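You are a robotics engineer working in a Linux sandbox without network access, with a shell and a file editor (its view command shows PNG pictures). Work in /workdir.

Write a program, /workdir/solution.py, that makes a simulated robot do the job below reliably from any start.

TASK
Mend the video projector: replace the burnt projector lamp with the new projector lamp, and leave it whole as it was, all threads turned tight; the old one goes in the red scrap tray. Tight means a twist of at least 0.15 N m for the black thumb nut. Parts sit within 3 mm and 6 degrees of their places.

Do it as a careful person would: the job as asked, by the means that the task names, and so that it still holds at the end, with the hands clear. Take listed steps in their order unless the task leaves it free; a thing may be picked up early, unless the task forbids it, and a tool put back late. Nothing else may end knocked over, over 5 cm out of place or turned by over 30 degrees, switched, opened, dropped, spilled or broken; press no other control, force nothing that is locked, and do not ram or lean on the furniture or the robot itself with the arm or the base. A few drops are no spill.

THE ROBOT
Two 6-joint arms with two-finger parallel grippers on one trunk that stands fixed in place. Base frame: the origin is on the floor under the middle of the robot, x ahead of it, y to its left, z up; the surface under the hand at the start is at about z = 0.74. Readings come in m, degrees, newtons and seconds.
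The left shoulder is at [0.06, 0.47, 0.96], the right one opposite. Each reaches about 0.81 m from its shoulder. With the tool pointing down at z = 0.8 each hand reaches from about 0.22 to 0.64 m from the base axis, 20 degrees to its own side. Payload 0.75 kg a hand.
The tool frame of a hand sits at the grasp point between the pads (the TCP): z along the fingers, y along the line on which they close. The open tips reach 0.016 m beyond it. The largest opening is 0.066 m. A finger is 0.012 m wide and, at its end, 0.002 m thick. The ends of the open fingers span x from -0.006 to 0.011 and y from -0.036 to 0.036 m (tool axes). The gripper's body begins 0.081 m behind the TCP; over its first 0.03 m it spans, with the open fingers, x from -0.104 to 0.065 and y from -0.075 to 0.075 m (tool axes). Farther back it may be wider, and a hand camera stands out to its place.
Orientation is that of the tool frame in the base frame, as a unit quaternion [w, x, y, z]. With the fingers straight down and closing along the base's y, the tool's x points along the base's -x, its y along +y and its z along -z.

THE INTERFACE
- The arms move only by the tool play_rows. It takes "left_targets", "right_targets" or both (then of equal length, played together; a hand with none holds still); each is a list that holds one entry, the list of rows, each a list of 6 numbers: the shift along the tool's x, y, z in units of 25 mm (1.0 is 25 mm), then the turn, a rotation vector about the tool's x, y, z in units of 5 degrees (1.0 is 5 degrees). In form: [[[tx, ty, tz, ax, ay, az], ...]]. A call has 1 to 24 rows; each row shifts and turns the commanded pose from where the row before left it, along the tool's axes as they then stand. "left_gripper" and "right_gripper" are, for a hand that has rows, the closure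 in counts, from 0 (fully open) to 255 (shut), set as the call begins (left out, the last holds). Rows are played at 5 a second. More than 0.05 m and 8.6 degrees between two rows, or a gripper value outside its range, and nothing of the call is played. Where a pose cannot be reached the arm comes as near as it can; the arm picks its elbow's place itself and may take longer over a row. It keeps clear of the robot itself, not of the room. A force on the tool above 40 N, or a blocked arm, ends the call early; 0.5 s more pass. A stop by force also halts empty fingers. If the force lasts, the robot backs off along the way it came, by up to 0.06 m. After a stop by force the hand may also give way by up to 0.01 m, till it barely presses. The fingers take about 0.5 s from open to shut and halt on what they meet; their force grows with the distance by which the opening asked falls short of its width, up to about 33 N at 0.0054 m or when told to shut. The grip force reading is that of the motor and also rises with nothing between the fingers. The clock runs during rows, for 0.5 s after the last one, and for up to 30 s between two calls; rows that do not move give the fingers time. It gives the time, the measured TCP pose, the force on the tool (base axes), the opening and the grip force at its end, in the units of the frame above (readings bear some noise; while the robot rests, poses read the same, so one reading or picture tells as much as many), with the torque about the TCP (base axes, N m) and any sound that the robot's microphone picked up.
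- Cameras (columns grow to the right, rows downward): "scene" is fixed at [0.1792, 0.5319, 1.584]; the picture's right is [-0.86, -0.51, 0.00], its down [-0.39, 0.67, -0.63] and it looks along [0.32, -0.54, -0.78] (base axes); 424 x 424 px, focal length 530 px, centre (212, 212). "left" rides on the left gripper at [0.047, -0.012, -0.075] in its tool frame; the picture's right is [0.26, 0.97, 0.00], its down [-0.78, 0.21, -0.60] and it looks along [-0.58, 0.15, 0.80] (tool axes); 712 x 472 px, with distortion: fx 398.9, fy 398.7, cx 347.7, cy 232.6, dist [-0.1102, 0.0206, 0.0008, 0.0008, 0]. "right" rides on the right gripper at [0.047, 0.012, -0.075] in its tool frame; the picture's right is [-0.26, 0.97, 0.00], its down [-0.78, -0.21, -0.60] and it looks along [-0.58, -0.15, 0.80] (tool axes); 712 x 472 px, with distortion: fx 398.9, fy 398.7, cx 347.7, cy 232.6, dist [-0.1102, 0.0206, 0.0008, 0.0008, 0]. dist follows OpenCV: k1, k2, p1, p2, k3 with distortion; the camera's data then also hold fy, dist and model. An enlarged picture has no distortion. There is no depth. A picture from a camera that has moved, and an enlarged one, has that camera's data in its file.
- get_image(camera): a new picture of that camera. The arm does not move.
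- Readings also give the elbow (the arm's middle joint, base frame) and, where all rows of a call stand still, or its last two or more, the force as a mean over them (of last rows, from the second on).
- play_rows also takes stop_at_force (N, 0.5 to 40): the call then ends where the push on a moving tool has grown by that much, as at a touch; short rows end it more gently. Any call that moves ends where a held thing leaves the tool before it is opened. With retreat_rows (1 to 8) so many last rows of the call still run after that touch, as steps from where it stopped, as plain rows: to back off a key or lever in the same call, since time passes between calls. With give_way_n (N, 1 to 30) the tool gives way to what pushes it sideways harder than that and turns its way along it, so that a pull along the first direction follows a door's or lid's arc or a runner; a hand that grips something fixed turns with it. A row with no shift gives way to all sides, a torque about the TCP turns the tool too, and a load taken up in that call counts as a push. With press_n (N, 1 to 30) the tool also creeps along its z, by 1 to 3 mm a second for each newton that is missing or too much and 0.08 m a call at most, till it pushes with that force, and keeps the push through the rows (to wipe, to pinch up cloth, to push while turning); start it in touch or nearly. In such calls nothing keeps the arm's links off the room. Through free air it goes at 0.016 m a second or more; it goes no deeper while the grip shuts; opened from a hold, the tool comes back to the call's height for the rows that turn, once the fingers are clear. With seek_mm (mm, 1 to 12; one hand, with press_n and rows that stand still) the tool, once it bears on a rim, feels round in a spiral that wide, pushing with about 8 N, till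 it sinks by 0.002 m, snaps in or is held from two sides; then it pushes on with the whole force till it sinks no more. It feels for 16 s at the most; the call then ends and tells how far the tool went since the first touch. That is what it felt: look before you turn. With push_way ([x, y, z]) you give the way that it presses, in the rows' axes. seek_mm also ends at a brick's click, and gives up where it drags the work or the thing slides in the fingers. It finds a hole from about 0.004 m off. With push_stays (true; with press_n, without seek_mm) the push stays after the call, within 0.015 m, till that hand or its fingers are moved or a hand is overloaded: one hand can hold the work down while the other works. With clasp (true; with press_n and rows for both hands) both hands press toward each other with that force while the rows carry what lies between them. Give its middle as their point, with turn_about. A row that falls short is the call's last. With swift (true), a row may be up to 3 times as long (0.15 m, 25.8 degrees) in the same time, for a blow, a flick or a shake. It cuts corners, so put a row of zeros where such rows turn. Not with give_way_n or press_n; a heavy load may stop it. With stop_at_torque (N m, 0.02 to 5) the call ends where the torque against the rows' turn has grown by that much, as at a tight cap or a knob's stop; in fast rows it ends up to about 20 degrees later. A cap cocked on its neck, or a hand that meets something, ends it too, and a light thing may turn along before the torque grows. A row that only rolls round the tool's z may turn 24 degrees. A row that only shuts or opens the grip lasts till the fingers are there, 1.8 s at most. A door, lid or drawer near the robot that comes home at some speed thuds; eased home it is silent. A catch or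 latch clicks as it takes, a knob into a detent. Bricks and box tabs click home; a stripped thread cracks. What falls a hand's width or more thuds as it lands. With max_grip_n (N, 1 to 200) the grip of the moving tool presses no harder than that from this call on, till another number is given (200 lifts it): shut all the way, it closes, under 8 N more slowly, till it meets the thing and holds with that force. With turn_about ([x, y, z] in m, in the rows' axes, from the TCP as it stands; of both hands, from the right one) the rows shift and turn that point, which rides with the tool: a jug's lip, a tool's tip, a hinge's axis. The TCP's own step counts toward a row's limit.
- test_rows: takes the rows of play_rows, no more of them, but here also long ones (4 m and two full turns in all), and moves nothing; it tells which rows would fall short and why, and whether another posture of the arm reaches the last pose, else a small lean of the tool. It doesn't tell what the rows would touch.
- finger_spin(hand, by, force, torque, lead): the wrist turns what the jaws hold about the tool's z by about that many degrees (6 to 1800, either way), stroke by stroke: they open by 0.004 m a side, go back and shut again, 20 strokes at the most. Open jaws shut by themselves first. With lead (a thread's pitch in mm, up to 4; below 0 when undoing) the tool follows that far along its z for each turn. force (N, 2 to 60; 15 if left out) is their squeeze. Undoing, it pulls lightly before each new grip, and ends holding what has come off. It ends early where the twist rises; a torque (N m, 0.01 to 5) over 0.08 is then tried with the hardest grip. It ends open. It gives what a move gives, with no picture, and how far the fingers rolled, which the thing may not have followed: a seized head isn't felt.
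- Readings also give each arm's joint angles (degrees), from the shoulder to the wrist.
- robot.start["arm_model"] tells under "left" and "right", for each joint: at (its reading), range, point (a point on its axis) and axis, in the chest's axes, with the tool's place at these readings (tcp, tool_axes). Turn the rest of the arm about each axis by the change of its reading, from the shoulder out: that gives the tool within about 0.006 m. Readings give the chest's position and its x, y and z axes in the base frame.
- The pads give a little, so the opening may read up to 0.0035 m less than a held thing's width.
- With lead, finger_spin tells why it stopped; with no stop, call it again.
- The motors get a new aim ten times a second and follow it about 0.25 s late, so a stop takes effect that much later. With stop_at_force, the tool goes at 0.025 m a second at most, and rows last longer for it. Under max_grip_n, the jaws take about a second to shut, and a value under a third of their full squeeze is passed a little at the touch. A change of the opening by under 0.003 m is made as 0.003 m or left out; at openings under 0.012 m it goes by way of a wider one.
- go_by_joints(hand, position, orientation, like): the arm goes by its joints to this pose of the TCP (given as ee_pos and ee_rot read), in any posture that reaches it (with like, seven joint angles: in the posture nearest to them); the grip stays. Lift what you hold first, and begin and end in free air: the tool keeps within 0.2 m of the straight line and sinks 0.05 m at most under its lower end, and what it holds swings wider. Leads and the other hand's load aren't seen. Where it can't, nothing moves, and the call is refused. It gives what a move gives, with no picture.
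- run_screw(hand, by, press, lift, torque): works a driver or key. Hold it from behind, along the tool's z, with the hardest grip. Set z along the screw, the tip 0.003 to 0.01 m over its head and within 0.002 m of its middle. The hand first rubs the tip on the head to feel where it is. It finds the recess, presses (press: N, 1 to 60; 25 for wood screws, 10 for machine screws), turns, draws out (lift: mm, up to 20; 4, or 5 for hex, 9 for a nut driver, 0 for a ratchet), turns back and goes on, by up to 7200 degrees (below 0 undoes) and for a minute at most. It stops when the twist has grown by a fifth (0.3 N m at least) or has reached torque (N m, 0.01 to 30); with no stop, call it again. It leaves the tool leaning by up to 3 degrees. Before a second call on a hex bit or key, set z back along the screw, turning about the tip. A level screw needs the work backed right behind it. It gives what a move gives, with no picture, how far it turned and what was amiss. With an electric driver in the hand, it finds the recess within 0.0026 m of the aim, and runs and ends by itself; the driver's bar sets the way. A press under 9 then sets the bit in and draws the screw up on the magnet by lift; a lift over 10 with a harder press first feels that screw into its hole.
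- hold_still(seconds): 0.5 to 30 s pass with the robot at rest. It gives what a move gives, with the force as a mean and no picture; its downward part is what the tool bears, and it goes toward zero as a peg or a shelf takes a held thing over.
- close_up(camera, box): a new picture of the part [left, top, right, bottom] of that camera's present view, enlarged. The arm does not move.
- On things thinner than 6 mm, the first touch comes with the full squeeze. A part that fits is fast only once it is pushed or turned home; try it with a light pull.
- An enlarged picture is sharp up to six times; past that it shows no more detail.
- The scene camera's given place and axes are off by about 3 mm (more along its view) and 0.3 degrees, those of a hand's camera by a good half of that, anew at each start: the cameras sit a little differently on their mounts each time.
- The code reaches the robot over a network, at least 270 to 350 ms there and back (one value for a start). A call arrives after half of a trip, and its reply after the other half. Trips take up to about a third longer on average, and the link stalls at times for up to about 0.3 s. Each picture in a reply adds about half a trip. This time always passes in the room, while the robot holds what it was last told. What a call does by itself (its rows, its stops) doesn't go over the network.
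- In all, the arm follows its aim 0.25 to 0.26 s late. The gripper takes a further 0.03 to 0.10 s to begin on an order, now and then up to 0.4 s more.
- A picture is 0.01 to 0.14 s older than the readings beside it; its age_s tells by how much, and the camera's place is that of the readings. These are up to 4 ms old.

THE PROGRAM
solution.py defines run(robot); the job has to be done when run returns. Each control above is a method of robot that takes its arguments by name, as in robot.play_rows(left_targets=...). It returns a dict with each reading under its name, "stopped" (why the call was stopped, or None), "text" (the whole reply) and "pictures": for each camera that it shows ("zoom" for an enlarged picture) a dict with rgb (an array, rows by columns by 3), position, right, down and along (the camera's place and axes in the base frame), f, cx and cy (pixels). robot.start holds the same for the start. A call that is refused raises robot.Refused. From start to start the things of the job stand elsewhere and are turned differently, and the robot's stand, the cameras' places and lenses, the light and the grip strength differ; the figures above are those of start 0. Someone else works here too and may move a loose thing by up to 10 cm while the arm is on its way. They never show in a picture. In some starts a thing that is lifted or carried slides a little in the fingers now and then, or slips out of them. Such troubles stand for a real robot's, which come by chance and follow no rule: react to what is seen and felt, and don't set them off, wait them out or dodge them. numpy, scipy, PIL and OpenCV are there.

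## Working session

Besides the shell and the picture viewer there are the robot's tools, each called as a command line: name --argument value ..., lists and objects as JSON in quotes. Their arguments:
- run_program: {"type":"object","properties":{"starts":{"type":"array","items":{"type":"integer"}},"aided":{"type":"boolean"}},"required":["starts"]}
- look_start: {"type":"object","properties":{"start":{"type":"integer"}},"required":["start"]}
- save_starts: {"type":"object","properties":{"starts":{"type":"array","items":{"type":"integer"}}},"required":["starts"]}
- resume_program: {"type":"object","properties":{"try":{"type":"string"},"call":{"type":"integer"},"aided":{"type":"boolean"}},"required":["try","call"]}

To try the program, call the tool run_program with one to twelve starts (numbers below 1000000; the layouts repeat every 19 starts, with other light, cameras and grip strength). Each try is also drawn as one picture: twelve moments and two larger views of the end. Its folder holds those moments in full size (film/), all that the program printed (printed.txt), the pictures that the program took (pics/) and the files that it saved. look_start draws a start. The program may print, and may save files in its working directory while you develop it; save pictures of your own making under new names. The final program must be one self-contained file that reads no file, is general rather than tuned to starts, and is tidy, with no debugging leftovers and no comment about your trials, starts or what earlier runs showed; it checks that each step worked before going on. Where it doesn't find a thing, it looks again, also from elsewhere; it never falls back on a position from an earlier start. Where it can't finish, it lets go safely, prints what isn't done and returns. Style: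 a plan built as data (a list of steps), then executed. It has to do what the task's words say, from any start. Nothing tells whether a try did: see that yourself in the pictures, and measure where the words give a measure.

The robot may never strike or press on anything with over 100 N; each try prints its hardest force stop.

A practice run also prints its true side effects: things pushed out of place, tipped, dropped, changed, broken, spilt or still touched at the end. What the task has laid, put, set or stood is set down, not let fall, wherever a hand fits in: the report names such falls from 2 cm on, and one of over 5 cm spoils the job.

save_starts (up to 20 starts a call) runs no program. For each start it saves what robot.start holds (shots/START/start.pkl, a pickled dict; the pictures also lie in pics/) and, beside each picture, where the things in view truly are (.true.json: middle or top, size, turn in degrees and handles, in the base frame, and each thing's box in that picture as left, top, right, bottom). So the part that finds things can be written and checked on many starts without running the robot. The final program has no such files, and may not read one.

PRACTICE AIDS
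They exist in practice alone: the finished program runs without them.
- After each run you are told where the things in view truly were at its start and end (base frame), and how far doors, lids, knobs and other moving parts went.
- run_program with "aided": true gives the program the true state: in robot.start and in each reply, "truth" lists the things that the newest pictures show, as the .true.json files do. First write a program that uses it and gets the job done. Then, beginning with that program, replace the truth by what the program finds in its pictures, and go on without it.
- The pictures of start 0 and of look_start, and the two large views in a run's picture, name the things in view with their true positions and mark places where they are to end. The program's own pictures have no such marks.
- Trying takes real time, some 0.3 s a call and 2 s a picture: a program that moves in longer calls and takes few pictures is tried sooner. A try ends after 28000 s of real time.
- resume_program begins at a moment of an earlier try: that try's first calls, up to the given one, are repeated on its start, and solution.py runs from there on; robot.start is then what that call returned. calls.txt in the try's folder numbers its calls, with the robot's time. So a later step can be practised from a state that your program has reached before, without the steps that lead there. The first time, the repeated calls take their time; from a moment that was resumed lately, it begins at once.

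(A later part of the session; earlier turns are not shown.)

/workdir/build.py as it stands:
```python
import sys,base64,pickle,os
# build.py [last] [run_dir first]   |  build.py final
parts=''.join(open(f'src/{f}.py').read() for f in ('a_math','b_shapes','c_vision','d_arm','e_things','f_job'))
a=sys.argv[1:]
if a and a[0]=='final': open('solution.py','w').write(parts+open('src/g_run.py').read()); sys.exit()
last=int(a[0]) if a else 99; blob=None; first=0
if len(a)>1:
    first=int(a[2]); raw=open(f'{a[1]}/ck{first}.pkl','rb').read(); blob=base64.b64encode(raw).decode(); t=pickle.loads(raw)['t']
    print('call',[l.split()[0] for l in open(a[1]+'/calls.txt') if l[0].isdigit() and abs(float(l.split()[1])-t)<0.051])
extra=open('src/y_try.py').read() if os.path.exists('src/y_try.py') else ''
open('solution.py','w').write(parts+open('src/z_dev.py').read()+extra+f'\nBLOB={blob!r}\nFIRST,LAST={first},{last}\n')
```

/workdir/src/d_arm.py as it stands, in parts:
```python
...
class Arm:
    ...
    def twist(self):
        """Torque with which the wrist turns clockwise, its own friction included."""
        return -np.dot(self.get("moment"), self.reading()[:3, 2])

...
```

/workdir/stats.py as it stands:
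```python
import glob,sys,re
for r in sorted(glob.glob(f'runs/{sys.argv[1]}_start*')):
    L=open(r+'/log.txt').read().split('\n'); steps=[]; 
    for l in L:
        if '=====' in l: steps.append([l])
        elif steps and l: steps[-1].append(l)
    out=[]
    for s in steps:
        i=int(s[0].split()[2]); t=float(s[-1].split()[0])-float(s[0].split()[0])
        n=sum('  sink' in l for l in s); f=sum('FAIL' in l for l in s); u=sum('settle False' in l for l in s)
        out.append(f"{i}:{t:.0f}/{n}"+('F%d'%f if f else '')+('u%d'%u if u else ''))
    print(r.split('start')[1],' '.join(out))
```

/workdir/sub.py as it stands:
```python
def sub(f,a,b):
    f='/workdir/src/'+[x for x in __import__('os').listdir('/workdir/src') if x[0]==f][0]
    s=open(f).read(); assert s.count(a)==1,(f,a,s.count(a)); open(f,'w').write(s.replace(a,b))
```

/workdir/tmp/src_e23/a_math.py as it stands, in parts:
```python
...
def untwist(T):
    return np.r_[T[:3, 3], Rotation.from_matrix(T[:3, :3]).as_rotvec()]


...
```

```bash
cd /workdir; PYTHONPATH=. python3 - <<'EOF'
from sub import sub
sub('c','''        T = pivot @ twist(state) @ back
        allowed''','''        T = twist(untwist(pivot @ twist(state) @ back))
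        allowed''')
EOF
export OMP_NUM_THREADS=1; (python3 tmp/lm2.py 0 > tmp/lm2a.txt & python3 tmp/lm2.py 1 > tmp/lm2b.txt; wait); cat tmp/lm2a.txt tmp/lm2b.txt | sort > tmp/lm2.txt; tail -qn1 tmp/lm2a.txt tmp/lm2b.txt; grep -c nan tmp/lm2.txt;  grep -E "nan| (14|3) . old" tmp/lm2.txt | sed 's/old  | new//'
```

```text
[ 0.07 -0.19 -0.17] [0.35 0.41 0.63] 0.5244246851303094
[-0.14 -0.00  0.06] [0.82 0.75 0.90] 0.584645265511833
0
300 14 l  5.1 4.3 3.1 2.4 1.5 0.4 -0.3 -0.9 | play [ 1.00  0.80 -0.30]
300 3 l  -0.5 0.2 1.1 2.0 2.7 3.7 4.6 5.1 | play [ 0.00 -0.20 -0.00]
301 14 r  5.2 4.2 3.2 2.2 1.6 0.6 -0.4 | play [ 1.30 -0.70  0.00]
301 3 r  -0.8 0.2 0.8 2.1 3.5 4.1 5.1 5.3 | play [ 0.10 -0.20 -0.00]
302 14 l  4.9 3.9 3.2 2.4 1.5 0.6 -0.4 | play [ 1.40  0.20 -0.50]
302 3 l  -0.6 0.4 1.1 1.9 2.9 3.7 4.5 5.1 5.6 5.2 | play [-0.60 -0.30  0.30]
303 14 r  4.8 3.8 3.0 2.3 1.4 0.3 -0.5 | play [ 1.30 -1.00  0.10]
303 3 r  -0.6 0.3 1.1 2.0 2.7 3.6 4.7 5.8 | play [ 0.90 -1.40 -0.10]
304 14 l  4.9 3.9 3.4 2.5 1.6 0.9 -0.2 -1.0 | play [ 0.40 -0.50 -0.00]
304 3 l  -0.5 0.3 1.0 1.9 3.0 3.6 4.9 5.5 5.4 5.3 | play [-0.10 -0.80  0.60]
305 14 l  4.8 3.8 3.0 2.0 1.3 0.4 -0.8 | play [ 1.10 -0.80  0.40]
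305 3 l  -0.4 0.6 1.3 2.1 3.0 4.0 4.7 5.5 | play [ 0.10 -0.10 -0.10]
306 14 l  5.2 3.9 2.8 2.0 0.8 0.1 -0.5 -1.0 | play [-0.70  0.50  0.10]
306 3 l  -0.8 0.1 1.1 1.9 2.9 3.7 4.8 5.5 | play [ 0.10 -0.10 -0.00]
307 14 r  5.4 4.4 3.5 2.7 1.9 1.3 0.1 | play [0.60 1.00 0.40]
307 3 r  -0.5 0.2 1.3 2.2 2.8 4.1 4.9 5.6 | play [0.00 0.20 0.00]
308 14 l  5.3 4.7 3.6 2.7 2.2 0.7 -0.0 | play [1.40 1.30 0.90]
308 3 l  -0.3 0.4 1.0 2.0 2.9 3.6 4.8 5.0 5.5 | play [-0.00 -0.70  0.90]
309 14 l  5.4 4.5 3.7 2.5 1.8 0.7 0.2 | play [1.40 1.10 0.10]
309 3 l  -0.4 0.2 1.4 2.0 3.0 3.9 4.9 5.4 | play [ 0.20 -0.00 -0.00]
310 14 r  5.2 4.1 3.5 2.5 1.7 0.7 0.2 | play [-0.10 -0.90  0.60]
310 3 r  -0.7 -0.1 1.0 1.6 2.6 3.6 4.7 5.3 | play [ 0.90 -1.60 -0.00]
311 14 r  5.5 4.6 3.5 2.6 1.6 0.9 -0.0 -1.0 | play [0.80 0.70 0.20]
311 3 r  -0.4 0.2 1.4 2.7 3.4 4.4 4.9 5.9 | play [ 0.00 -0.10  0.00]
315 14 l  5.1 4.0 3.2 2.4 1.3 | play [ 0.60 -1.20  0.20]
315 3 l  -0.6 0.3 1.2 2.0 3.0 3.8 4.9 5.2 | play [ 0.10 -0.10 -0.00]
316 14 l  5.0 4.0 3.1 2.5 1.5 0.7 -0.4 | play [ 0.50 -1.00 -0.00]
316 3 l  -0.6 0.3 1.2 2.1 3.0 4.1 4.9 5.6 | play [ 0.20  0.00 -0.00]
318 3 l  -0.9 -0.2 0.7 1.9 2.8 3.4 4.5 4.8 4.9 5.1 | play [-0.50 -0.70  0.40]
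319 14 l  4.9 4.0 2.9 2.2 1.5 0.6 -0.4 | play [ 1.30  1.50 -0.70]
319 3 l  -0.6 0.2 1.0 2.1 3.1 3.5 4.6 5.3 | play [ 0.00 -0.10 -0.00]
320 14 r  5.1 4.2 3.2 2.5 1.6 0.8 -0.2 | play [1.40 0.10 0.00]
320 3 r  -0.7 0.1 1.3 2.4 3.5 4.0 5.2 5.4 | play [ 0.00 -0.30 -0.10]
322 3 r  -0.7 -0.2 0.5 1.6 2.5 3.2 4.3 4.9 4.6 | play [ 0.90 -1.00 -0.00]
328 14 l  5.2 4.6 3.6 2.7 1.7 1.0 0.0 | play [1.50 1.20 0.10]
328 3 l  -0.6 0.3 1.3 2.1 2.9 3.8 4.7 5.3 | play [ 0.20  0.00 -0.00]
```

```bash
cd /workdir; python3 build.py; head -c 1500 fake2.py; timeout 500 python3 fake2.py 1 400 0 2>&1 | tail -n 8
```

```text
# randomized dry run of the planning
import sys,json,pickle,os,time,copy
os.chdir('/workdir/tmp')
exec(''.join(open(f'/workdir/src/{f}.py').read() for f in ('a_math','b_shapes','c_vision','d_arm','e_things','f_job')))
class R: pass
rng=np.random.default_rng(int(sys.argv[1])); T0=time.time(); n=0; bad=0; leans=[]; MOVE=float(sys.argv[3])
jobs={}
while time.time()-T0<float(sys.argv[2]):
    s=int(rng.integers(19))
    if s not in jobs:
        r=R(); r.start=pickle.load(open(f'/workdir/shots/{s}/start.pkl','rb')); jobs[s]=Job(r)
    j=copy.copy(jobs[s]); j.things=make_things(); j.projector,j.cover,j.tray=(j.things[k] for k in('projector','cover','tray')); tr={}; j.blocked=[]
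    for a in j.arms: a.load=None; a.error=rng.normal(size=6)*np.r_[.005,.008,.001,np.radians([2.5,1.5,2.5])]
    for cam in ('left','right','scene'): tr.update({t['name']:t for t in json.load(open(f'/workdir/shots/{s}/pics/000_{cam}.true.json'))['things'] if 'centre' in t})
    N=lambda mm,deg=1: twist(rng.normal(size=6)*[mm*MM,mm*MM,0,0,0,np.radians(deg)])
    P=lambda n,z: pose((*tr[n]['centre'][:2],z))@turn('z',tr[n]['yaw']+90)
    j.projector.put(None,P('grey lamp cover',CASE_TOP)@N(3,0.5)); j.board=up(BOARD-CASE_TOP)@j.projector.at(); j.tray.put(None,j.board@at_mm(50,-190)@N(4,2)); j.things['new lamp'].put(None,P('new projector lamp',BOARD)@N(4))
    for k in ("old lamp", "bar", "cover", "right nut", "left nut"): j.things[k].base,j.things[k].local=j.projector,j.things[k].seat
    out=[]; moved=[]
    d275 0 [ 0. 12. 18. 21.]
```

run_program --starts '[315,318,322,313,312,314,317,321,323,324,325,326]'

```text
start 315: the program did not end by itself; ended at 56 s after 26 calls; force stops 0; side effects: none; picture: runs/029_start315/film.png
truly, at the start (base frame, m): new projector lamp middle [0.56, 0.323, 0.786], turned 7.0 degrees; grey lamp cover middle [0.447, 0.015, 0.848], turned -90.0 degrees; black thumb nut middle [0.447, 0.071, 0.858], turned -90.0 degrees; black thumb nut middle [0.447, -0.041, 0.858], turned -90.0 degrees; red scrap tray top [0.497, -0.175, 0.756], turned 90.0 degrees; blue screen spray middle [0.272, -0.29, 0.795], turned -90.0 degrees; video projector middle [0.439, 0.07, 0.807], turned -90.0 degrees; red scrap tray middle [0.497, -0.175, 0.766], turned -90.0 degrees; yellow swab tube middle [0.268, -0.348, 0.78], turned -90.0 degrees; purple screen cloth middle [0.413, -0.35, 0.759], its own corners [[0.345, -0.26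, 0.759], [0.418, -0.342, 0.741], [0.466, -0.396, 0.741], [0.441, -0.247, 0.74]], 24% lying open; blue job board middle [0.507, 0.06, 0.746], turned -90.0 degrees; orange dust blower middle [0.582, -0.305, 0.792], turned -90.0 degrees; green polish jar middle [0.272, 0.412, 0.769], turned -90.0 degrees; projector leaflet middle [0.682, 0.06, 0.885], turned -90.0 degrees; red screen brush middle [0.268, 0.472, 0.785], turned -90.0 degrees
truly, at the end (base frame, m): new projector lamp middle [0.56, 0.323, 0.786], turned 7.0 degrees; grey lamp cover middle [0.447, 0.015, 0.848], turned -90.0 degrees; black thumb nut middle [0.447, -0.041, 0.859], turned -126.0 degrees; video projector middle [0.439, 0.07, 0.807], turned -90.0 degrees; blue job board middle [0.507, 0.06, 0.746], turned -90.0 degrees; red scrap tray middle [0.497, -0.175, 0.766], turned -90.0 degrees; projector leaflet middle [0.682, 0.06, 0.885], turned -90.0 degrees; screen care caddy middle [0.452, 0.485, 0.755], turned -90.0 degrees; blue screen spray middle [0.272, -0.29, 0.795], turned -90.0 degrees; purple screen cloth middle [0.413, -0.35, 0.759], its own corners [[0.345, -0.26, 0.759], [0.418, -0.342, 0.741], [0.466, -0.396, 0.741], [0.441, -0.247, 0.74]], 24% lying open; yellow swab tube middle [0.268, -0.348, 0.78], turned -90.0 degrees; caddy leaflet middle [0.697, 0.59, 0.873], turned -90.0 degrees

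start 318: the program ran to its end; ended at 1613 s after 771 calls; force stops 1, the hardest at 40 N; side effects: none; picture: runs/029_start318/film.png
truly, at the start (base frame, m): new projector lamp middle [0.416, 0.234, 0.786], turned 123.0 degrees; grey lamp cover middle [0.447, -0.035, 0.848], turned -90.0 degrees; black thumb nut middle [0.447, 0.021, 0.858], turned -90.0 degrees; black thumb nut middle [0.447, -0.091, 0.858], turned -90.0 degrees; red scrap tray top [0.497, -0.225, 0.756], turned 90.0 degrees; video projector middle [0.439, 0.02, 0.807], turned -90.0 degrees; red scrap tray middle [0.497, -0.225, 0.766], turned -90.0 degrees; blue screen spray middle [0.272, -0.34, 0.795], turned -90.0 degrees; green polish jar middle [0.272, 0.362, 0.769], turned -90.0 degrees; yellow swab tube middle [0.268, -0.398, 0.78], turned -90.0 degrees; blue job board middle [0.507, 0.01, 0.746], turned -90.0 degrees; purple screen cloth middle [0.413, -0.4, 0.759], its own corners [[0.345, -0.31, 0.759], [0.418, -0.392, 0.741], [0.466, -0.446, 0.741], [0.441, -0.297, 0.74]], 24% lying open; red screen brush middle [0.268, 0.422, 0.785], turned -90.0 degrees; orange dust blower middle [0.582, -0.355, 0.792], turned -90.0 degrees; projector leaflet middle [0.682, 0.01, 0.885], turned -90.0 degrees; screen care caddy middle [0.452, 0.435, 0.755], turned -90.0 degrees
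truly, at the end (base frame, m): grey lamp cover middle [0.446, -0.036, 0.848], turned -91.0 degrees; black thumb nut middle [0.446, 0.021, 0.858], turned -170.0 degrees; black thumb nut middle [0.446, -0.091, 0.858], turned -49.0 degrees; burnt projector lamp middle [0.498, -0.228, 0.79], turned -92.0 degrees; red screen brush middle [0.268, 0.422, 0.785], turned -90.0 degrees; yellow swab tube middle [0.268, -0.398, 0.78], turned -90.0 degrees; blue screen spray middle [0.272, -0.34, 0.795], turned -90.0 degrees; green polish jar middle [0.272, 0.362, 0.769], turned -90.0 degrees; purple screen cloth middle [0.413, -0.4, 0.759], its own corners [[0.345, -0.31, 0.759], [0.418, -0.392, 0.741], [0.466, -0.446, 0.741], [0.441, -0.297, 0.74]], 24% lying open; screen care caddy middle [0.452, 0.435, 0.755], turned -90.0 degrees; orange dust blower middle [0.582, -0.355, 0.792], turned -90.0 degrees; red scrap tray middle [0.497, -0.225, 0.766], turned -90.0 degrees; caddy leaflet middle [0.697, 0.54, 0.873], turned -90.0 degrees
The right nut is tight, with a twist of 0.31 N m.
The left nut is tight, with a twist of 0.25 N m.

start 322: the program ran to its end; ended at 1629 s after 791 calls; force stops 0; side effects: none; picture: runs/029_start322/film.png
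truly, at the start (base frame, m): new projector lamp middle [0.508, 0.206, 0.786], turned 22.0 degrees; grey lamp cover middle [0.497, -0.085, 0.848], turned -90.0 degrees; black thumb nut middle [0.497, -0.029, 0.858], turned -90.0 degrees; black thumb nut middle [0.497, -0.141, 0.858], turned -90.0 degrees; red scrap tray top [0.547, -0.275, 0.756], turned 90.0 degrees; video projector middle [0.489, -0.03, 0.807], turned -90.0 degrees; green polish jar middle [0.322, 0.312, 0.769], turned -90.0 degrees; red screen brush middle [0.318, 0.372, 0.785], turned -90.0 degrees; blue job board middle [0.557, -0.04, 0.746], turned -90.0 degrees; blue screen spray middle [0.322, -0.39, 0.795], turned -90.0 degrees; screen care caddy middle [0.502, 0.385, 0.755], turned -90.0 degrees; projector leaflet middle [0.732, -0.04, 0.885], turned -90.0 degrees
truly, at the end (base frame, m): new projector lamp middle [0.496, -0.085, 0.812], turned -90.0 degrees; orange retaining bar middle [0.497, -0.086, 0.839], turned -90.0 degrees; grey lamp cover middle [0.495, -0.085, 0.848], turned -90.0 degrees; black thumb nut middle [0.496, -0.029, 0.858], turned -143.0 degrees; black thumb nut middle [0.496, -0.141, 0.858], turned -45.0 degrees; burnt projector lamp middle [0.547, -0.276, 0.79], turned -90.0 degrees; blue screen spray middle [0.322, -0.39, 0.795], turned -90.0 degrees; red screen brush middle [0.318, 0.372, 0.785], turned -90.0 degrees; yellow swab tube middle [0.318, -0.448, 0.78], turned -90.0 degrees; green polish jar middle [0.322, 0.312, 0.769], turned -90.0 degrees; purple screen cloth middle [0.463, -0.45, 0.759], its own corners [[0.395, -0.36, 0.759], [0.468, -0.442, 0.741], [0.516, -0.496, 0.741], [0.491, -0.347, 0.74]], 24% lying open; screen care caddy middle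 [0.502, 0.385, 0.755], turned -90.0 degrees; grey replacement remote middle [0.387, 0.605, 0.749], turned 2.0 degrees; red scrap tray middle [0.547, -0.275, 0.766], turned -90.0 degrees; orange dust blower middle [0.632, -0.405, 0.792], turned -90.0 degrees; red tape gun middle [0.461, 0.71, 0.769], turned 0.0 degrees
The right nut is tight, with a twist of 0.31 N m.
The left nut is tight, with a twist of 0.34 N m.

start 313: the program ran to its end; ended at 1617 s after 775 calls; force stops 0; side effects: none; picture: runs/029_start313/film.png
truly, at the start (base frame, m): new projector lamp middle [0.435, 0.315, 0.786], turned -26.0 degrees; grey lamp cover middle [0.447, 0.015, 0.848], turned -90.0 degrees; black thumb nut middle [0.447, 0.071, 0.858], turned -90.0 degrees; black thumb nut middle [0.447, -0.041, 0.858], turned -90.0 degrees; red scrap tray top [0.497, -0.175, 0.756], turned 90.0 degrees; blue screen spray middle [0.272, -0.29, 0.795], turned -90.0 degrees; red scrap tray middle [0.497, -0.175, 0.766], turned -90.0 degrees; yellow swab tube middle [0.268, -0.348, 0.78], turned -90.0 degrees; video projector middle [0.439, 0.07, 0.807], turned -90.0 degrees; purple screen cloth middle [0.413, -0.35, 0.759], its own corners [[0.345, -0.259, 0.759], [0.418, -0.341, 0.741], [0.466, -0.395, 0.741], [0.441, -0.247, 0.74]], 24% lying open; blue job board middle [0.507, 0.06, 0.746], turned -90.0 degrees; orange dust blower middle [0.582, -0.305, 0.792], turned -90.0 degrees; projector leaflet middle [0.682, 0.06, 0.885], turned -90.0 degrees; green polish jar middle [0.272, 0.412, 0.769], turned -90.0 degrees
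truly, at the end (base frame, m): grey lamp cover middle [0.445, 0.012, 0.848], turned -91.0 degrees; black thumb nut middle [0.445, 0.069, 0.858], turned -65.0 degrees; burnt projector lamp middle [0.5, -0.169, 0.79], turned -87.0 degrees; yellow swab tube middle [0.268, -0.348, 0.78], turned -90.0 degrees; red screen brush middle [0.268, 0.472, 0.785], turned -90.0 degrees; green polish jar middle [0.272, 0.412, 0.769], turned -90.0 degrees; blue screen spray middle [0.272, -0.29, 0.795], turned -90.0 degrees; purple screen cloth middle [0.413, -0.35, 0.759], its own corners [[0.345, -0.259, 0.759], [0.418, -0.341, 0.741], [0.466, -0.395, 0.741], [0.441, -0.247, 0.74]], 24% lying open; screen care caddy middle [0.452, 0.485, 0.755], turned -90.0 degrees; orange dust blower middle [0.582, -0.305, 0.792], turned -90.0 degrees; red scrap tray middle [0.497, -0.175, 0.766], turned -90.0 degrees; grey replacement remote middle [0.337, 0.705, 0.749], turned 2.0 degrees; video projector middle [0.437, 0.068, 0.807], turned -91.0 degrees; caddy leaflet middle [0.696, 0.59, 0.873], turned -90.0 degrees
The right nut is tight, with a twist of 0.25 N m.
The left nut is tight, with a twist of 0.34 N m.

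start 312: the simulator could not run this start; take another

start 314: the simulator could not run this start; take another

start 317: the program ran to its end; ended at 1390 s after 710 calls; force stops 0; side effects: none; picture: runs/029_start317/film.png
truly, at the start (base frame, m): new projector lamp middle [0.465, 0.137, 0.786], turned -155.0 degrees; grey lamp cover middle [0.447, -0.135, 0.848], turned -90.0 degrees; black thumb nut middle [0.447, -0.079, 0.858], turned -90.0 degrees; black thumb nut middle [0.447, -0.191, 0.858], turned -90.0 degrees; red scrap tray top [0.497, -0.325, 0.756], turned 90.0 degrees; video projector middle [0.439, -0.08, 0.807], turned -90.0 degrees; green polish jar middle [0.272, 0.262, 0.769], turned -90.0 degrees; blue screen spray middle [0.272, -0.44, 0.795], turned -90.0 degrees; blue job board middle [0.507, -0.09, 0.746], turned -90.0 degrees; red screen brush middle [0.268, 0.322, 0.785], turned -90.0 degrees; red scrap tray middle [0.497, -0.325, 0.766], turned -90.0 degrees; yellow swab tube middle [0.268, -0.498, 0.78], turned -90.0 degrees; purple screen cloth middle [0.413, -0.5, 0.759], its own corners [[0.345, -0.41, 0.759], [0.418, -0.492, 0.741], [0.466, -0.546, 0.741], [0.441, -0.397, 0.74]], 24% lying open; screen care caddy middle [0.452, 0.335, 0.755], turned -90.0 degrees; projector leaflet middle [0.682, -0.09, 0.885], turned -90.0 degrees; orange dust blower middle [0.582, -0.455, 0.792], turned -90.0 degrees
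truly, at the end (base frame, m): new projector lamp middle [0.442, -0.137, 0.812], turned -91.0 degrees; grey lamp cover middle [0.442, -0.138, 0.848], turned -91.0 degrees; black thumb nut middle [0.444, -0.081, 0.858], turned -54.0 degrees; black thumb nut middle [0.441, -0.193, 0.858], turned -69.0 degrees; burnt projector lamp middle [0.498, -0.327, 0.79], turned -90.0 degrees; red scrap tray top [0.497, -0.325, 0.756], turned 90.0 degrees; blue screen spray middle [0.272, -0.44, 0.795], turned -90.0 degrees; yellow swab tube middle [0.268, -0.498, 0.78], turned -90.0 degrees; red screen brush middle [0.268, 0.322, 0.785], turned -90.0 degrees; purple screen cloth middle [0.413, -0.5, 0.759], its own corners [[0.345, -0.41, 0.759], [0.418, -0.492, 0.741], [0.466, -0.546, 0.741], [0.441, -0.397, 0.74]], 24% lying open; grey replacement remote middle [0.337, 0.555, 0.749], turned 2.0 degrees; green polish jar middle [0.272, 0.262, 0.769], turned -90.0 degrees; screen care caddy middle [0.452, 0.335, 0.755], turned -90.0 degrees; red scrap tray middle [0.497, -0.325, 0.766], turned -90.0 degrees; orange dust blower middle [0.582, -0.455, 0.792], turned -90.0 degrees; red tape gun middle [0.411, 0.66, 0.769], turned 0.0 degrees
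The right nut is tight, with a twist of 0.31 N m.
The left nut is tight, with a twist of 0.28 N m.

start 321: the program ran to its end; ended at 1525 s after 732 calls; force stops 0; side effects: none; picture: runs/029_start321/film.png
truly, at the start (base frame, m): new projector lamp middle [0.451, 0.246, 0.786], turned -41.0 degrees; grey lamp cover middle [0.447, -0.035, 0.848], turned -90.0 degrees; black thumb nut middle [0.447, 0.021, 0.858], turned -90.0 degrees; black thumb nut middle [0.447, -0.091, 0.858], turned -90.0 degrees; red scrap tray top [0.497, -0.225, 0.756], turned 90.0 degrees; video projector middle [0.439, 0.02, 0.807], turned -90.0 degrees; blue screen spray middle [0.272, -0.34, 0.795], turned -90.0 degrees; red scrap tray middle [0.497, -0.225, 0.766], turned -90.0 degrees; green polish jar middle [0.272, 0.362, 0.769], turned -90.0 degrees; blue job board middle [0.507, 0.01, 0.746], turned -90.0 degrees; yellow swab tube middle [0.268, -0.398, 0.78], turned -90.0 degrees; red screen brush middle [0.268, 0.422, 0.785], turned -90.0 degrees; purple screen cloth middle [0.413, -0.4, 0.759], its own corners [[0.345, -0.309, 0.759], [0.418, -0.391, 0.741], [0.466, -0.445, 0.741], [0.441, -0.297, 0.74]], 24% lying open; orange dust blower middle [0.582, -0.355, 0.792], turned -90.0 degrees; projector leaflet middle [0.682, 0.01, 0.885], turned -90.0 degrees; screen care caddy middle [0.452, 0.435, 0.755], turned -90.0 degrees
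truly, at the end (base frame, m): grey lamp cover middle [0.445, -0.034, 0.848], turned -91.0 degrees; black thumb nut middle [0.445, 0.021, 0.858], turned -129.0 degrees; black thumb nut middle [0.444, -0.091, 0.858], turned -55.0 degrees; burnt projector lamp middle [0.503, -0.227, 0.79], turned -92.0 degrees; red screen brush middle [0.268, 0.422, 0.785], turned -90.0 degrees; yellow swab tube middle [0.268, -0.398, 0.78], turned -90.0 degrees; blue screen spray middle [0.272, -0.34, 0.795], turned -90.0 degrees; green polish jar middle [0.272, 0.362, 0.769], turned -90.0 degrees; purple screen cloth middle [0.413, -0.4, 0.759], its own corners [[0.345, -0.309, 0.759], [0.418, -0.391, 0.741], [0.466, -0.445, 0.741], [0.441, -0.297, 0.74]], 24% lying open; screen care caddy middle [0.452, 0.435, 0.755], turned -90.0 degrees; orange dust blower middle [0.582, -0.355, 0.792], turned -90.0 degrees; red scrap tray middle [0.497, -0.225, 0.766], turned -90.0 degrees; caddy leaflet middle [0.696, 0.54, 0.873], turned -90.0 degrees
The right nut is tight, with a twist of 0.36 N m.
The left nut is tight, with a twist of 0.42 N m.

start 323: the program ran to its end; ended at 1510 s after 756 calls; force stops 0; side effects: none; picture: runs/029_start323/film.png
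truly, at the start (base frame, m): new projector lamp middle [0.446, 0.273, 0.786], turned 65.0 degrees; grey lamp cover middle [0.447, -0.035, 0.848], turned -90.0 degrees; black thumb nut middle [0.447, 0.021, 0.858], turned -90.0 degrees; black thumb nut middle [0.447, -0.091, 0.858], turned -90.0 degrees; red scrap tray top [0.497, -0.225, 0.756], turned 90.0 degrees; video projector middle [0.439, 0.02, 0.807], turned -90.0 degrees; blue screen spray middle [0.272, -0.34, 0.795], turned -90.0 degrees; red scrap tray middle [0.497, -0.225, 0.766], turned -90.0 degrees; blue job board middle [0.507, 0.01, 0.746], turned -90.0 degrees; yellow swab tube middle [0.268, -0.398, 0.78], turned -90.0 degrees; screen care caddy middle [0.452, 0.435, 0.755], turned -90.0 degrees; purple screen cloth middle [0.413, -0.4, 0.759], its own corners [[0.345, -0.309, 0.759], [0.418, -0.391, 0.741], [0.466, -0.445, 0.741], [0.441, -0.297, 0.74]], 24% lying open; projector leaflet middle [0.682, 0.01, 0.885], turned -90.0 degrees; orange dust blower middle [0.582, -0.355, 0.792], turned -90.0 degrees
truly, at the end (base frame, m): grey lamp cover middle [0.446, -0.034, 0.848], turned -90.0 degrees; black thumb nut middle [0.446, 0.021, 0.858], turned -105.0 degrees; black thumb nut middle [0.446, -0.091, 0.858], turned -56.0 degrees; burnt projector lamp middle [0.492, -0.227, 0.79], turned -91.0 degrees; yellow swab tube middle [0.268, -0.398, 0.78], turned -90.0 degrees; red screen brush middle [0.268, 0.422, 0.785], turned -90.0 degrees; blue screen spray middle [0.272, -0.34, 0.795], turned -90.0 degrees; green polish jar middle [0.272, 0.362, 0.769], turned -90.0 degrees; purple screen cloth middle [0.413, -0.4, 0.759], its own corners [[0.345, -0.309, 0.759], [0.418, -0.391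, 0.741], [0.466, -0.445, 0.741], [0.441, -0.297, 0.74]], 24% lying open; screen care caddy middle [0.452, 0.435, 0.755], turned -90.0 degrees; orange dust blower middle [0.582, -0.355, 0.792], turned -90.0 degrees; red scrap tray middle [0.497, -0.225, 0.766], turned -90.0 degrees; caddy leaflet middle [0.696, 0.54, 0.873], turned -90.0 degrees
The right nut is tight, with a twist of 0.40 N m.
The left nut is tight, with a twist of 0.29 N m.

start 324: the program ran to its end; ended at 1538 s after 757 calls; force stops 0; side effects: none; picture: runs/029_start324/film.png
truly, at the start (base frame, m): new projector lamp middle [0.466, 0.241, 0.786], turned -51.0 degrees; grey lamp cover middle [0.447, -0.035, 0.848], turned -90.0 degrees; black thumb nut middle [0.447, 0.021, 0.858], turned -90.0 degrees; black thumb nut middle [0.447, -0.091, 0.858], turned -90.0 degrees; red scrap tray top [0.497, -0.225, 0.756], turned 90.0 degrees; video projector middle [0.439, 0.02, 0.807], turned -90.0 degrees; blue screen spray middle [0.272, -0.34, 0.795], turned -90.0 degrees; blue job board middle [0.507, 0.01, 0.746], turned -90.0 degrees; red scrap tray middle [0.497, -0.225, 0.766], turned -90.0 degrees; yellow swab tube middle [0.268, -0.398, 0.78], turned -90.0 degrees; green polish jar middle [0.272, 0.362, 0.769], turned -90.0 degrees; purple screen cloth middle [0.413, -0.4, 0.759], its own corners [[0.345, -0.31, 0.759], [0.418, -0.392, 0.741], [0.466, -0.446, 0.741], [0.441, -0.297, 0.74]], 24% lying open; projector leaflet middle [0.682, 0.01, 0.885], turned -90.0 degrees; red screen brush middle [0.268, 0.422, 0.785], turned -90.0 degrees; orange dust blower middle [0.582, -0.355, 0.792], turned -90.0 degrees
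truly, at the end (base frame, m): grey lamp cover middle [0.445, -0.035, 0.848], turned -90.0 degrees; black thumb nut middle [0.446, 0.022, 0.858], turned -104.0 degrees; burnt projector lamp middle [0.496, -0.223, 0.79], turned -89.0 degrees; red screen brush middle [0.268, 0.422, 0.785], turned -90.0 degrees; yellow swab tube middle [0.268, -0.398, 0.78], turned -90.0 degrees; green polish jar middle [0.272, 0.362, 0.769], turned -90.0 degrees; purple screen cloth middle [0.413, -0.4, 0.759], its own corners [[0.345, -0.31, 0.759], [0.418, -0.392, 0.741], [0.466, -0.446, 0.741], [0.441, -0.297, 0.74]], 24% lying open; screen care caddy middle [0.452, 0.435, 0.755], turned -90.0 degrees; orange dust blower middle [0.582, -0.355, 0.792], turned -90.0 degrees; red scrap tray middle [0.497, -0.225, 0.766], turned -90.0 degrees; caddy leaflet middle [0.697, 0.54, 0.873], turned -90.0 degrees
The right nut is tight, with a twist of 0.28 N m.
The left nut is tight, with a twist of 0.27 N m.

start 325: the program ran to its end; ended at 1523 s after 737 calls; force stops 0; side effects: none; picture: runs/029_start325/film.png
truly, at the start (base frame, m): new projector lamp middle [0.438, 0.222, 0.786], turned 111.0 degrees; grey lamp cover middle [0.447, -0.035, 0.848], turned -90.0 degrees; black thumb nut middle [0.447, 0.021, 0.858], turned -90.0 degrees; black thumb nut middle [0.447, -0.091, 0.858], turned -90.0 degrees; red scrap tray top [0.497, -0.225, 0.756], turned 90.0 degrees; video projector middle [0.439, 0.02, 0.807], turned -90.0 degrees; red scrap tray middle [0.497, -0.225, 0.766], turned -90.0 degrees; purple screen cloth middle [0.413, -0.4, 0.759], its own corners [[0.345, -0.31, 0.759], [0.418, -0.392, 0.741], [0.466, -0.446, 0.741], [0.441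, -0.297, 0.74]], 24% lying open; blue job board middle [0.507, 0.01, 0.746], turned -90.0 degrees; orange dust blower middle [0.582, -0.355, 0.792], turned -90.0 degrees; green polish jar middle [0.272, 0.362, 0.769], turned -90.0 degrees; projector leaflet middle [0.682, 0.01, 0.885], turned -90.0 degrees; red screen brush middle [0.268, 0.422, 0.785], turned -90.0 degrees
truly, at the end (base frame, m): grey lamp cover middle [0.445, -0.036, 0.848], turned -90.0 degrees; black thumb nut middle [0.446, 0.021, 0.858], turned -113.0 degrees; burnt projector lamp middle [0.49, -0.225, 0.79], turned -88.0 degrees; red screen brush middle [0.268, 0.422, 0.785], turned -90.0 degrees; yellow swab tube middle [0.268, -0.398, 0.78], turned -90.0 degrees; blue screen spray middle [0.272, -0.34, 0.795], turned -90.0 degrees; green polish jar middle [0.272, 0.362, 0.769], turned -90.0 degrees; purple screen cloth middle [0.413, -0.4, 0.759], its own corners [[0.345, -0.31, 0.759], [0.418, -0.392, 0.741], [0.466, -0.446, 0.741], [0.441, -0.297, 0.74]], 24% lying open; screen care caddy middle [0.452, 0.435, 0.755], turned -90.0 degrees; orange dust blower middle [0.582, -0.355, 0.792], turned -90.0 degrees; red scrap tray middle [0.497, -0.225, 0.766], turned -90.0 degrees
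The right nut is tight, with a twist of 0.37 N m.
The left nut is tight, with a twist of 0.37 N m.

start 326: the program ran to its end; ended at 1453 s after 711 calls; force stops 0; side effects: none; picture: runs/029_start326/film.png
truly, at the start (base frame, m): new projector lamp middle [0.457, 0.156, 0.786], turned -14.0 degrees; grey lamp cover middle [0.447, -0.135, 0.848], turned -90.0 degrees; black thumb nut middle [0.447, -0.079, 0.858], turned -90.0 degrees; black thumb nut middle [0.447, -0.191, 0.858], turned -90.0 degrees; red scrap tray top [0.497, -0.325, 0.756], turned 90.0 degrees; video projector middle [0.439, -0.08, 0.807], turned -90.0 degrees; green polish jar middle [0.272, 0.262, 0.769], turned -90.0 degrees; red screen brush middle [0.268, 0.322, 0.785], turned -90.0 degrees; blue job board middle [0.507, -0.09, 0.746], turned -90.0 degrees; screen care caddy middle [0.452, 0.335, 0.755], turned -90.0 degrees; blue screen spray middle [0.272, -0.44, 0.795], turned -90.0 degrees; projector leaflet middle [0.682, -0.09, 0.885], turned -90.0 degrees; red scrap tray middle [0.497, -0.325, 0.766], turned -90.0 degrees; yellow swab tube middle [0.268, -0.498, 0.78], turned -90.0 degrees; purple screen cloth middle [0.413, -0.5, 0.759], its own corners [[0.345, -0.41, 0.759], [0.418, -0.492, 0.741], [0.466, -0.546, 0.741], [0.441, -0.397, 0.74]], 24% lying open
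truly, at the end (base frame, m): new projector lamp middle [0.446, -0.136, 0.812], turned -91.0 degrees; orange retaining bar middle [0.447, -0.136, 0.839], turned -90.0 degrees; grey lamp cover middle [0.446, -0.135, 0.848], turned -90.0 degrees; black thumb nut middle [0.447, -0.079, 0.858], turned -47.0 degrees; black thumb nut middle [0.446, -0.191, 0.858], turned -36.0 degrees; burnt projector lamp middle [0.5, -0.326, 0.79], turned -89.0 degrees; blue screen spray middle [0.272, -0.44, 0.795], turned -90.0 degrees; yellow swab tube middle [0.268, -0.498, 0.78], turned -90.0 degrees; purple screen cloth middle [0.413, -0.5, 0.759], its own corners [[0.345, -0.41, 0.759], [0.418, -0.492, 0.741], [0.466, -0.546, 0.741], [0.441, -0.397, 0.74]], 24% lying open; green polish jar middle [0.272, 0.262, 0.769], turned -90.0 degrees; screen care caddy middle [0.452, 0.335, 0.755], turned -90.0 degrees; red scrap tray middle [0.497, -0.325, 0.766], turned -90.0 degrees; orange dust blower middle [0.582, -0.455, 0.792], turned -90.0 degrees; caddy leaflet middle [0.697, 0.44, 0.873], turned -90.0 degrees; video projector middle [0.439, -0.08, 0.807], turned -90.0 degrees
The right nut is tight, with a twist of 0.27 N m.
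The left nut is tight, with a twist of 0.23 N m.
```

```bash
cd /workdir; python3 stats.py 029; ls -la --time-style=full-iso runs/029_start315 | tail -n 30; tail -n 6 runs/029_start315/log.txt | cut -c1-200; tail -n 5 runs/029_start315/calls.txt; cat runs/029_start315/printed.txt; tail -n 3 runs/029_start315/trace.txt; for s in 312 314; do ls -la --time-style=full-iso runs/029_start$s | tail -n 4; tail -n 2 runs/029_start$s/log.txt | cut -c1-150; done; free -m
```

```text
312 0:0/0
313 0:29/0 1:236/8 2:51/2 3:187/8 4:48/2 5:51/2 6:52/2 7:66/2 8:72/2 9:60/2 10:167/5F2u1 11:55/2 12:225/8 13:68/2 14:218/7 15:10/0
314 0:0/0
315 0:29/0 1:25/1
317 0:27/0 1:173/8 2:46/2 3:174/8 4:45/2 5:48/2 6:47/2 7:61/2 8:135/4 9:62/2 10:58/2 11:52/2 12:189/7 13:56/2 14:192/7 15:6/0
318 0:29/0 1:230/8 2:50/2 3:174/8 4:48/2 5:58/2 6:53/2 7:66/2 8:138/4 9:81/2F1 10:76/2 11:59/2 12:194/7 13:59/2 14:270/10 15:6/0
321 0:29/0 1:228/8 2:49/2 3:180/8 4:47/2 5:54/2 6:54/2 7:63/2 8:140/4 9:68/2 10:65/2 11:56/2 12:196/7 13:58/2 14:204/7 15:10/0
322 0:30/0 1:251/8 2:48/2 3:206/9 4:51/2 5:46/2 6:51/2 7:64/2 8:149/4u1 9:65/2 10:69/2 11:60/2 12:201/7 13:86/3 14:224/7 15:6/0
323 0:28/0 1:227/8 2:46/2 3:175/8 4:44/2 5:52/2 6:50/2 7:60/2 8:166/5u1 9:58/2 10:58/2 11:58/2 12:189/7 13:56/2 14:214/7 15:10/0
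324 0:30/0 1:184/8 2:55/2 3:191/8 4:47/2 5:62/2 6:53/2 7:60/2 8:140/4u1 9:68/2 10:62/2 11:54/2 12:207/7 13:63/2 14:231/7 15:10/0
325 0:30/0 1:229/8 2:46/2 3:177/8 4:47/2 5:56/2 6:49/2 7:58/2 8:154/4F1 9:63/2 10:82/3 11:57/2 12:196/7 13:59/2 14:191/7 15:9/0
326 0:27/0 1:224/8 2:43/2 3:178/8 4:46/2 5:47/2 6:45/2 7:62/2 8:133/4 9:66/2 10:67/2 11:63/2u1 12:186/7 13:53/2 14:186/7 15:6/0
total 5476
drwxr-xr-x   4 agent agent    4096 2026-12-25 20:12:29.198442625 +0000 .
drwxr-xr-x 109 agent agent    4096 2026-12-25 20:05:17.102424400 +0000 ..
-rw-r--r--   1 agent agent     508 1970-01-01 00:00:00.000000000 +0000 calls.txt
-rw-r--r--   1 agent agent    3654 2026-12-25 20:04:01.713330895 +0000 ck0.pkl
-rw-r--r--   1 agent agent    5090 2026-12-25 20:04:43.969753499 +0000 ck1.pkl
drwxr-xr-x   2 agent agent    4096 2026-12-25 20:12:26.006442491 +0000 film
-rw-r--r--   1 agent agent 1159056 1970-01-01 00:00:00.000000000 +0000 film.png
-rw-r--r--   1 agent agent    1337 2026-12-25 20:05:24.409163334 +0000 log.txt
drwxr-xr-x   2 agent agent    4096 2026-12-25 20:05:24.136397119 +0000 pics
-rw-r--r--   1 agent agent       0 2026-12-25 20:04:01.246879742 +0000 printed.txt
-rw-r--r--   1 agent agent   70232 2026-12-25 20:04:00.650193625 +0000 solution.py
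-rw-r--r--   1 agent agent    8815 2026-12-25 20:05:20.806424557 +0000 trace.pkl
-rw-r--r--   1 agent agent    2536 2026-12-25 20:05:20.806424557 +0000 trace.txt
-rw-r--r--   1 agent agent  299234 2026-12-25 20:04:08.362539501 +0000 v001.pkl
-rw-r--r--   1 agent agent   70133 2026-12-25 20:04:21.331049417 +0000 v002.jpg
-rw-r--r--   1 agent agent  559925 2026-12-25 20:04:20.397110749 +0000 v002.pkl
-rw-r--r--   1 agent agent   61336 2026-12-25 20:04:28.559237877 +0000 v003.jpg
-rw-r--r--   1 agent agent  543170 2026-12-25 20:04:26.830037920 +0000 v003.pkl
-rw-r--r--   1 agent agent   59748 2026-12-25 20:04:38.418577289 +0000 v004.jpg
-rw-r--r--   1 agent agent  507386 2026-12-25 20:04:37.311016327 +0000 v004.pkl
-rw-r--r--   1 agent agent   54289 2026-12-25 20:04:43.967632978 +0000 v005.jpg
-rw-r--r--   1 agent agent  491996 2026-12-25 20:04:43.574235946 +0000 v005.pkl
-rw-r--r--   1 agent agent   63622 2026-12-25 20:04:49.610423241 +0000 v006.jpg
-rw-r--r--   1 agent agent  521313 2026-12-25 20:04:49.257041171 +0000 v006.pkl
-rw-r--r--   1 agent agent   54546 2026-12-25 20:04:56.368940138 +0000 v007.jpg
-rw-r--r--   1 agent agent  469830 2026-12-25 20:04:56.103912478 +0000 v007.pkl
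-rw-r--r--   1 agent agent   54656 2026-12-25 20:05:24.409163334 +0000 v008.jpg
-rw-r--r--   1 agent agent  472894 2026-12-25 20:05:24.159571925 +0000 v008.pkl
  37.6 v007 stands right nut 0.95/74 [ 0.2  0.2 -6.7][-0.0  0.0  0.0]
  41.6   sink 2 [-0.8 -1.0  0.4][-1.0  0.7  0.1] F [-3.4, -3.9, 0.5]
  47.0   stroke 0.91 rise 0.2 [-0.7  0.5  0.7] w 0.0223 M -0.11
  54.0 v008 sight r cover 0.89/125 0.89/125 OK err [-7.9 -1.7  2.2][ 2.2  0.1 -1.6] moved [0.0 0.0] -0.0
  54.0   play True [-0.1 -0.0  0.0][-0.0  0.0  0.1] cover [ 0.1 -0.1  0.1]
  54.0 v008 stands right nut 0.97/76 [ 0.1  0.1 -5.8][-0.0  0.0 -0.0]
22 48.4 s play_rows
23 50.0 s play_rows
24 54.0 s play_rows
25 54.3 s get_image
26 56.4 s play_rows
  48.4 r fingers<undo<attempt     n 2 z 870.6 off [-0.2  0.1 -2.5][ 0.4  0.0 -0.0] aim-q  0.09 -0.76  0.46 -0.22  0.01 -0.44 F [6 8 1] w38.2 M-0.08
  50.0 r move<take_nut<undo       n 4 z 882.6 off [-2.1 -1.5 -6.9][-0.7  0.7  0.2] aim-q -0.01 -2.05  1.07 -0.02 -1.02 -0.31 F [-1  0 -3] w38.2 M-0.06
  54.0 r roll<take_nut<undo       n15 z 883.8 off [-1.2  0.5 -5.7][-0.1  0.3  1.0] aim-q -0.05 -1.32  0.94 -0.10 -0.45  0.42 F [ 4  4 -1] w38.2 M0.11
-rw-r--r--   1 agent agent  70232 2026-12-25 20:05:16.816561423 +0000 solution.py
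-rw-r--r--   1 agent agent   1037 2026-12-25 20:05:23.058424652 +0000 trace.pkl
-rw-r--r--   1 agent agent    298 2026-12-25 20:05:23.058424652 +0000 trace.txt
-rw-r--r--   1 agent agent 281701 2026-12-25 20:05:25.917659703 +0000 v001.pkl
   0.0 ===== 0 survey []
-rw-r--r--   1 agent agent  70232 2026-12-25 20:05:15.337948526 +0000 solution.py
-rw-r--r--   1 agent agent   1037 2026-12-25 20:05:22.842424643 +0000 trace.pkl
-rw-r--r--   1 agent agent    295 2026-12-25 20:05:22.834569278 +0000 trace.txt
-rw-r--r--   1 agent agent 279173 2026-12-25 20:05:25.695753554 +0000 v001.pkl
   0.0 ===== 0 survey []
               total        used        free      shared  buff/cache   available
Mem:            3984         369        3179          13         673        3615
Swap:              0           0           0
```

```bash
cd /workdir; grep -H -e PRINT -e '!!' -e SEEK runs/029_start*/log.txt | grep -v "is tight" | cut -c1-260
```

```text
runs/029_start313/log.txt: 987.5   SEEK 17s [-4.0  4.4 -0.9][-0.3 -0.5  0.3] F [-5.1, 9.5, 2.6]
runs/029_start318/log.txt: 598.3   !! play_rows stopped in row 2 (right hand): the force on the tool passed its limit at 40 N (the readings are from after the stop); the commanded pose is now the measured one [] 
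```

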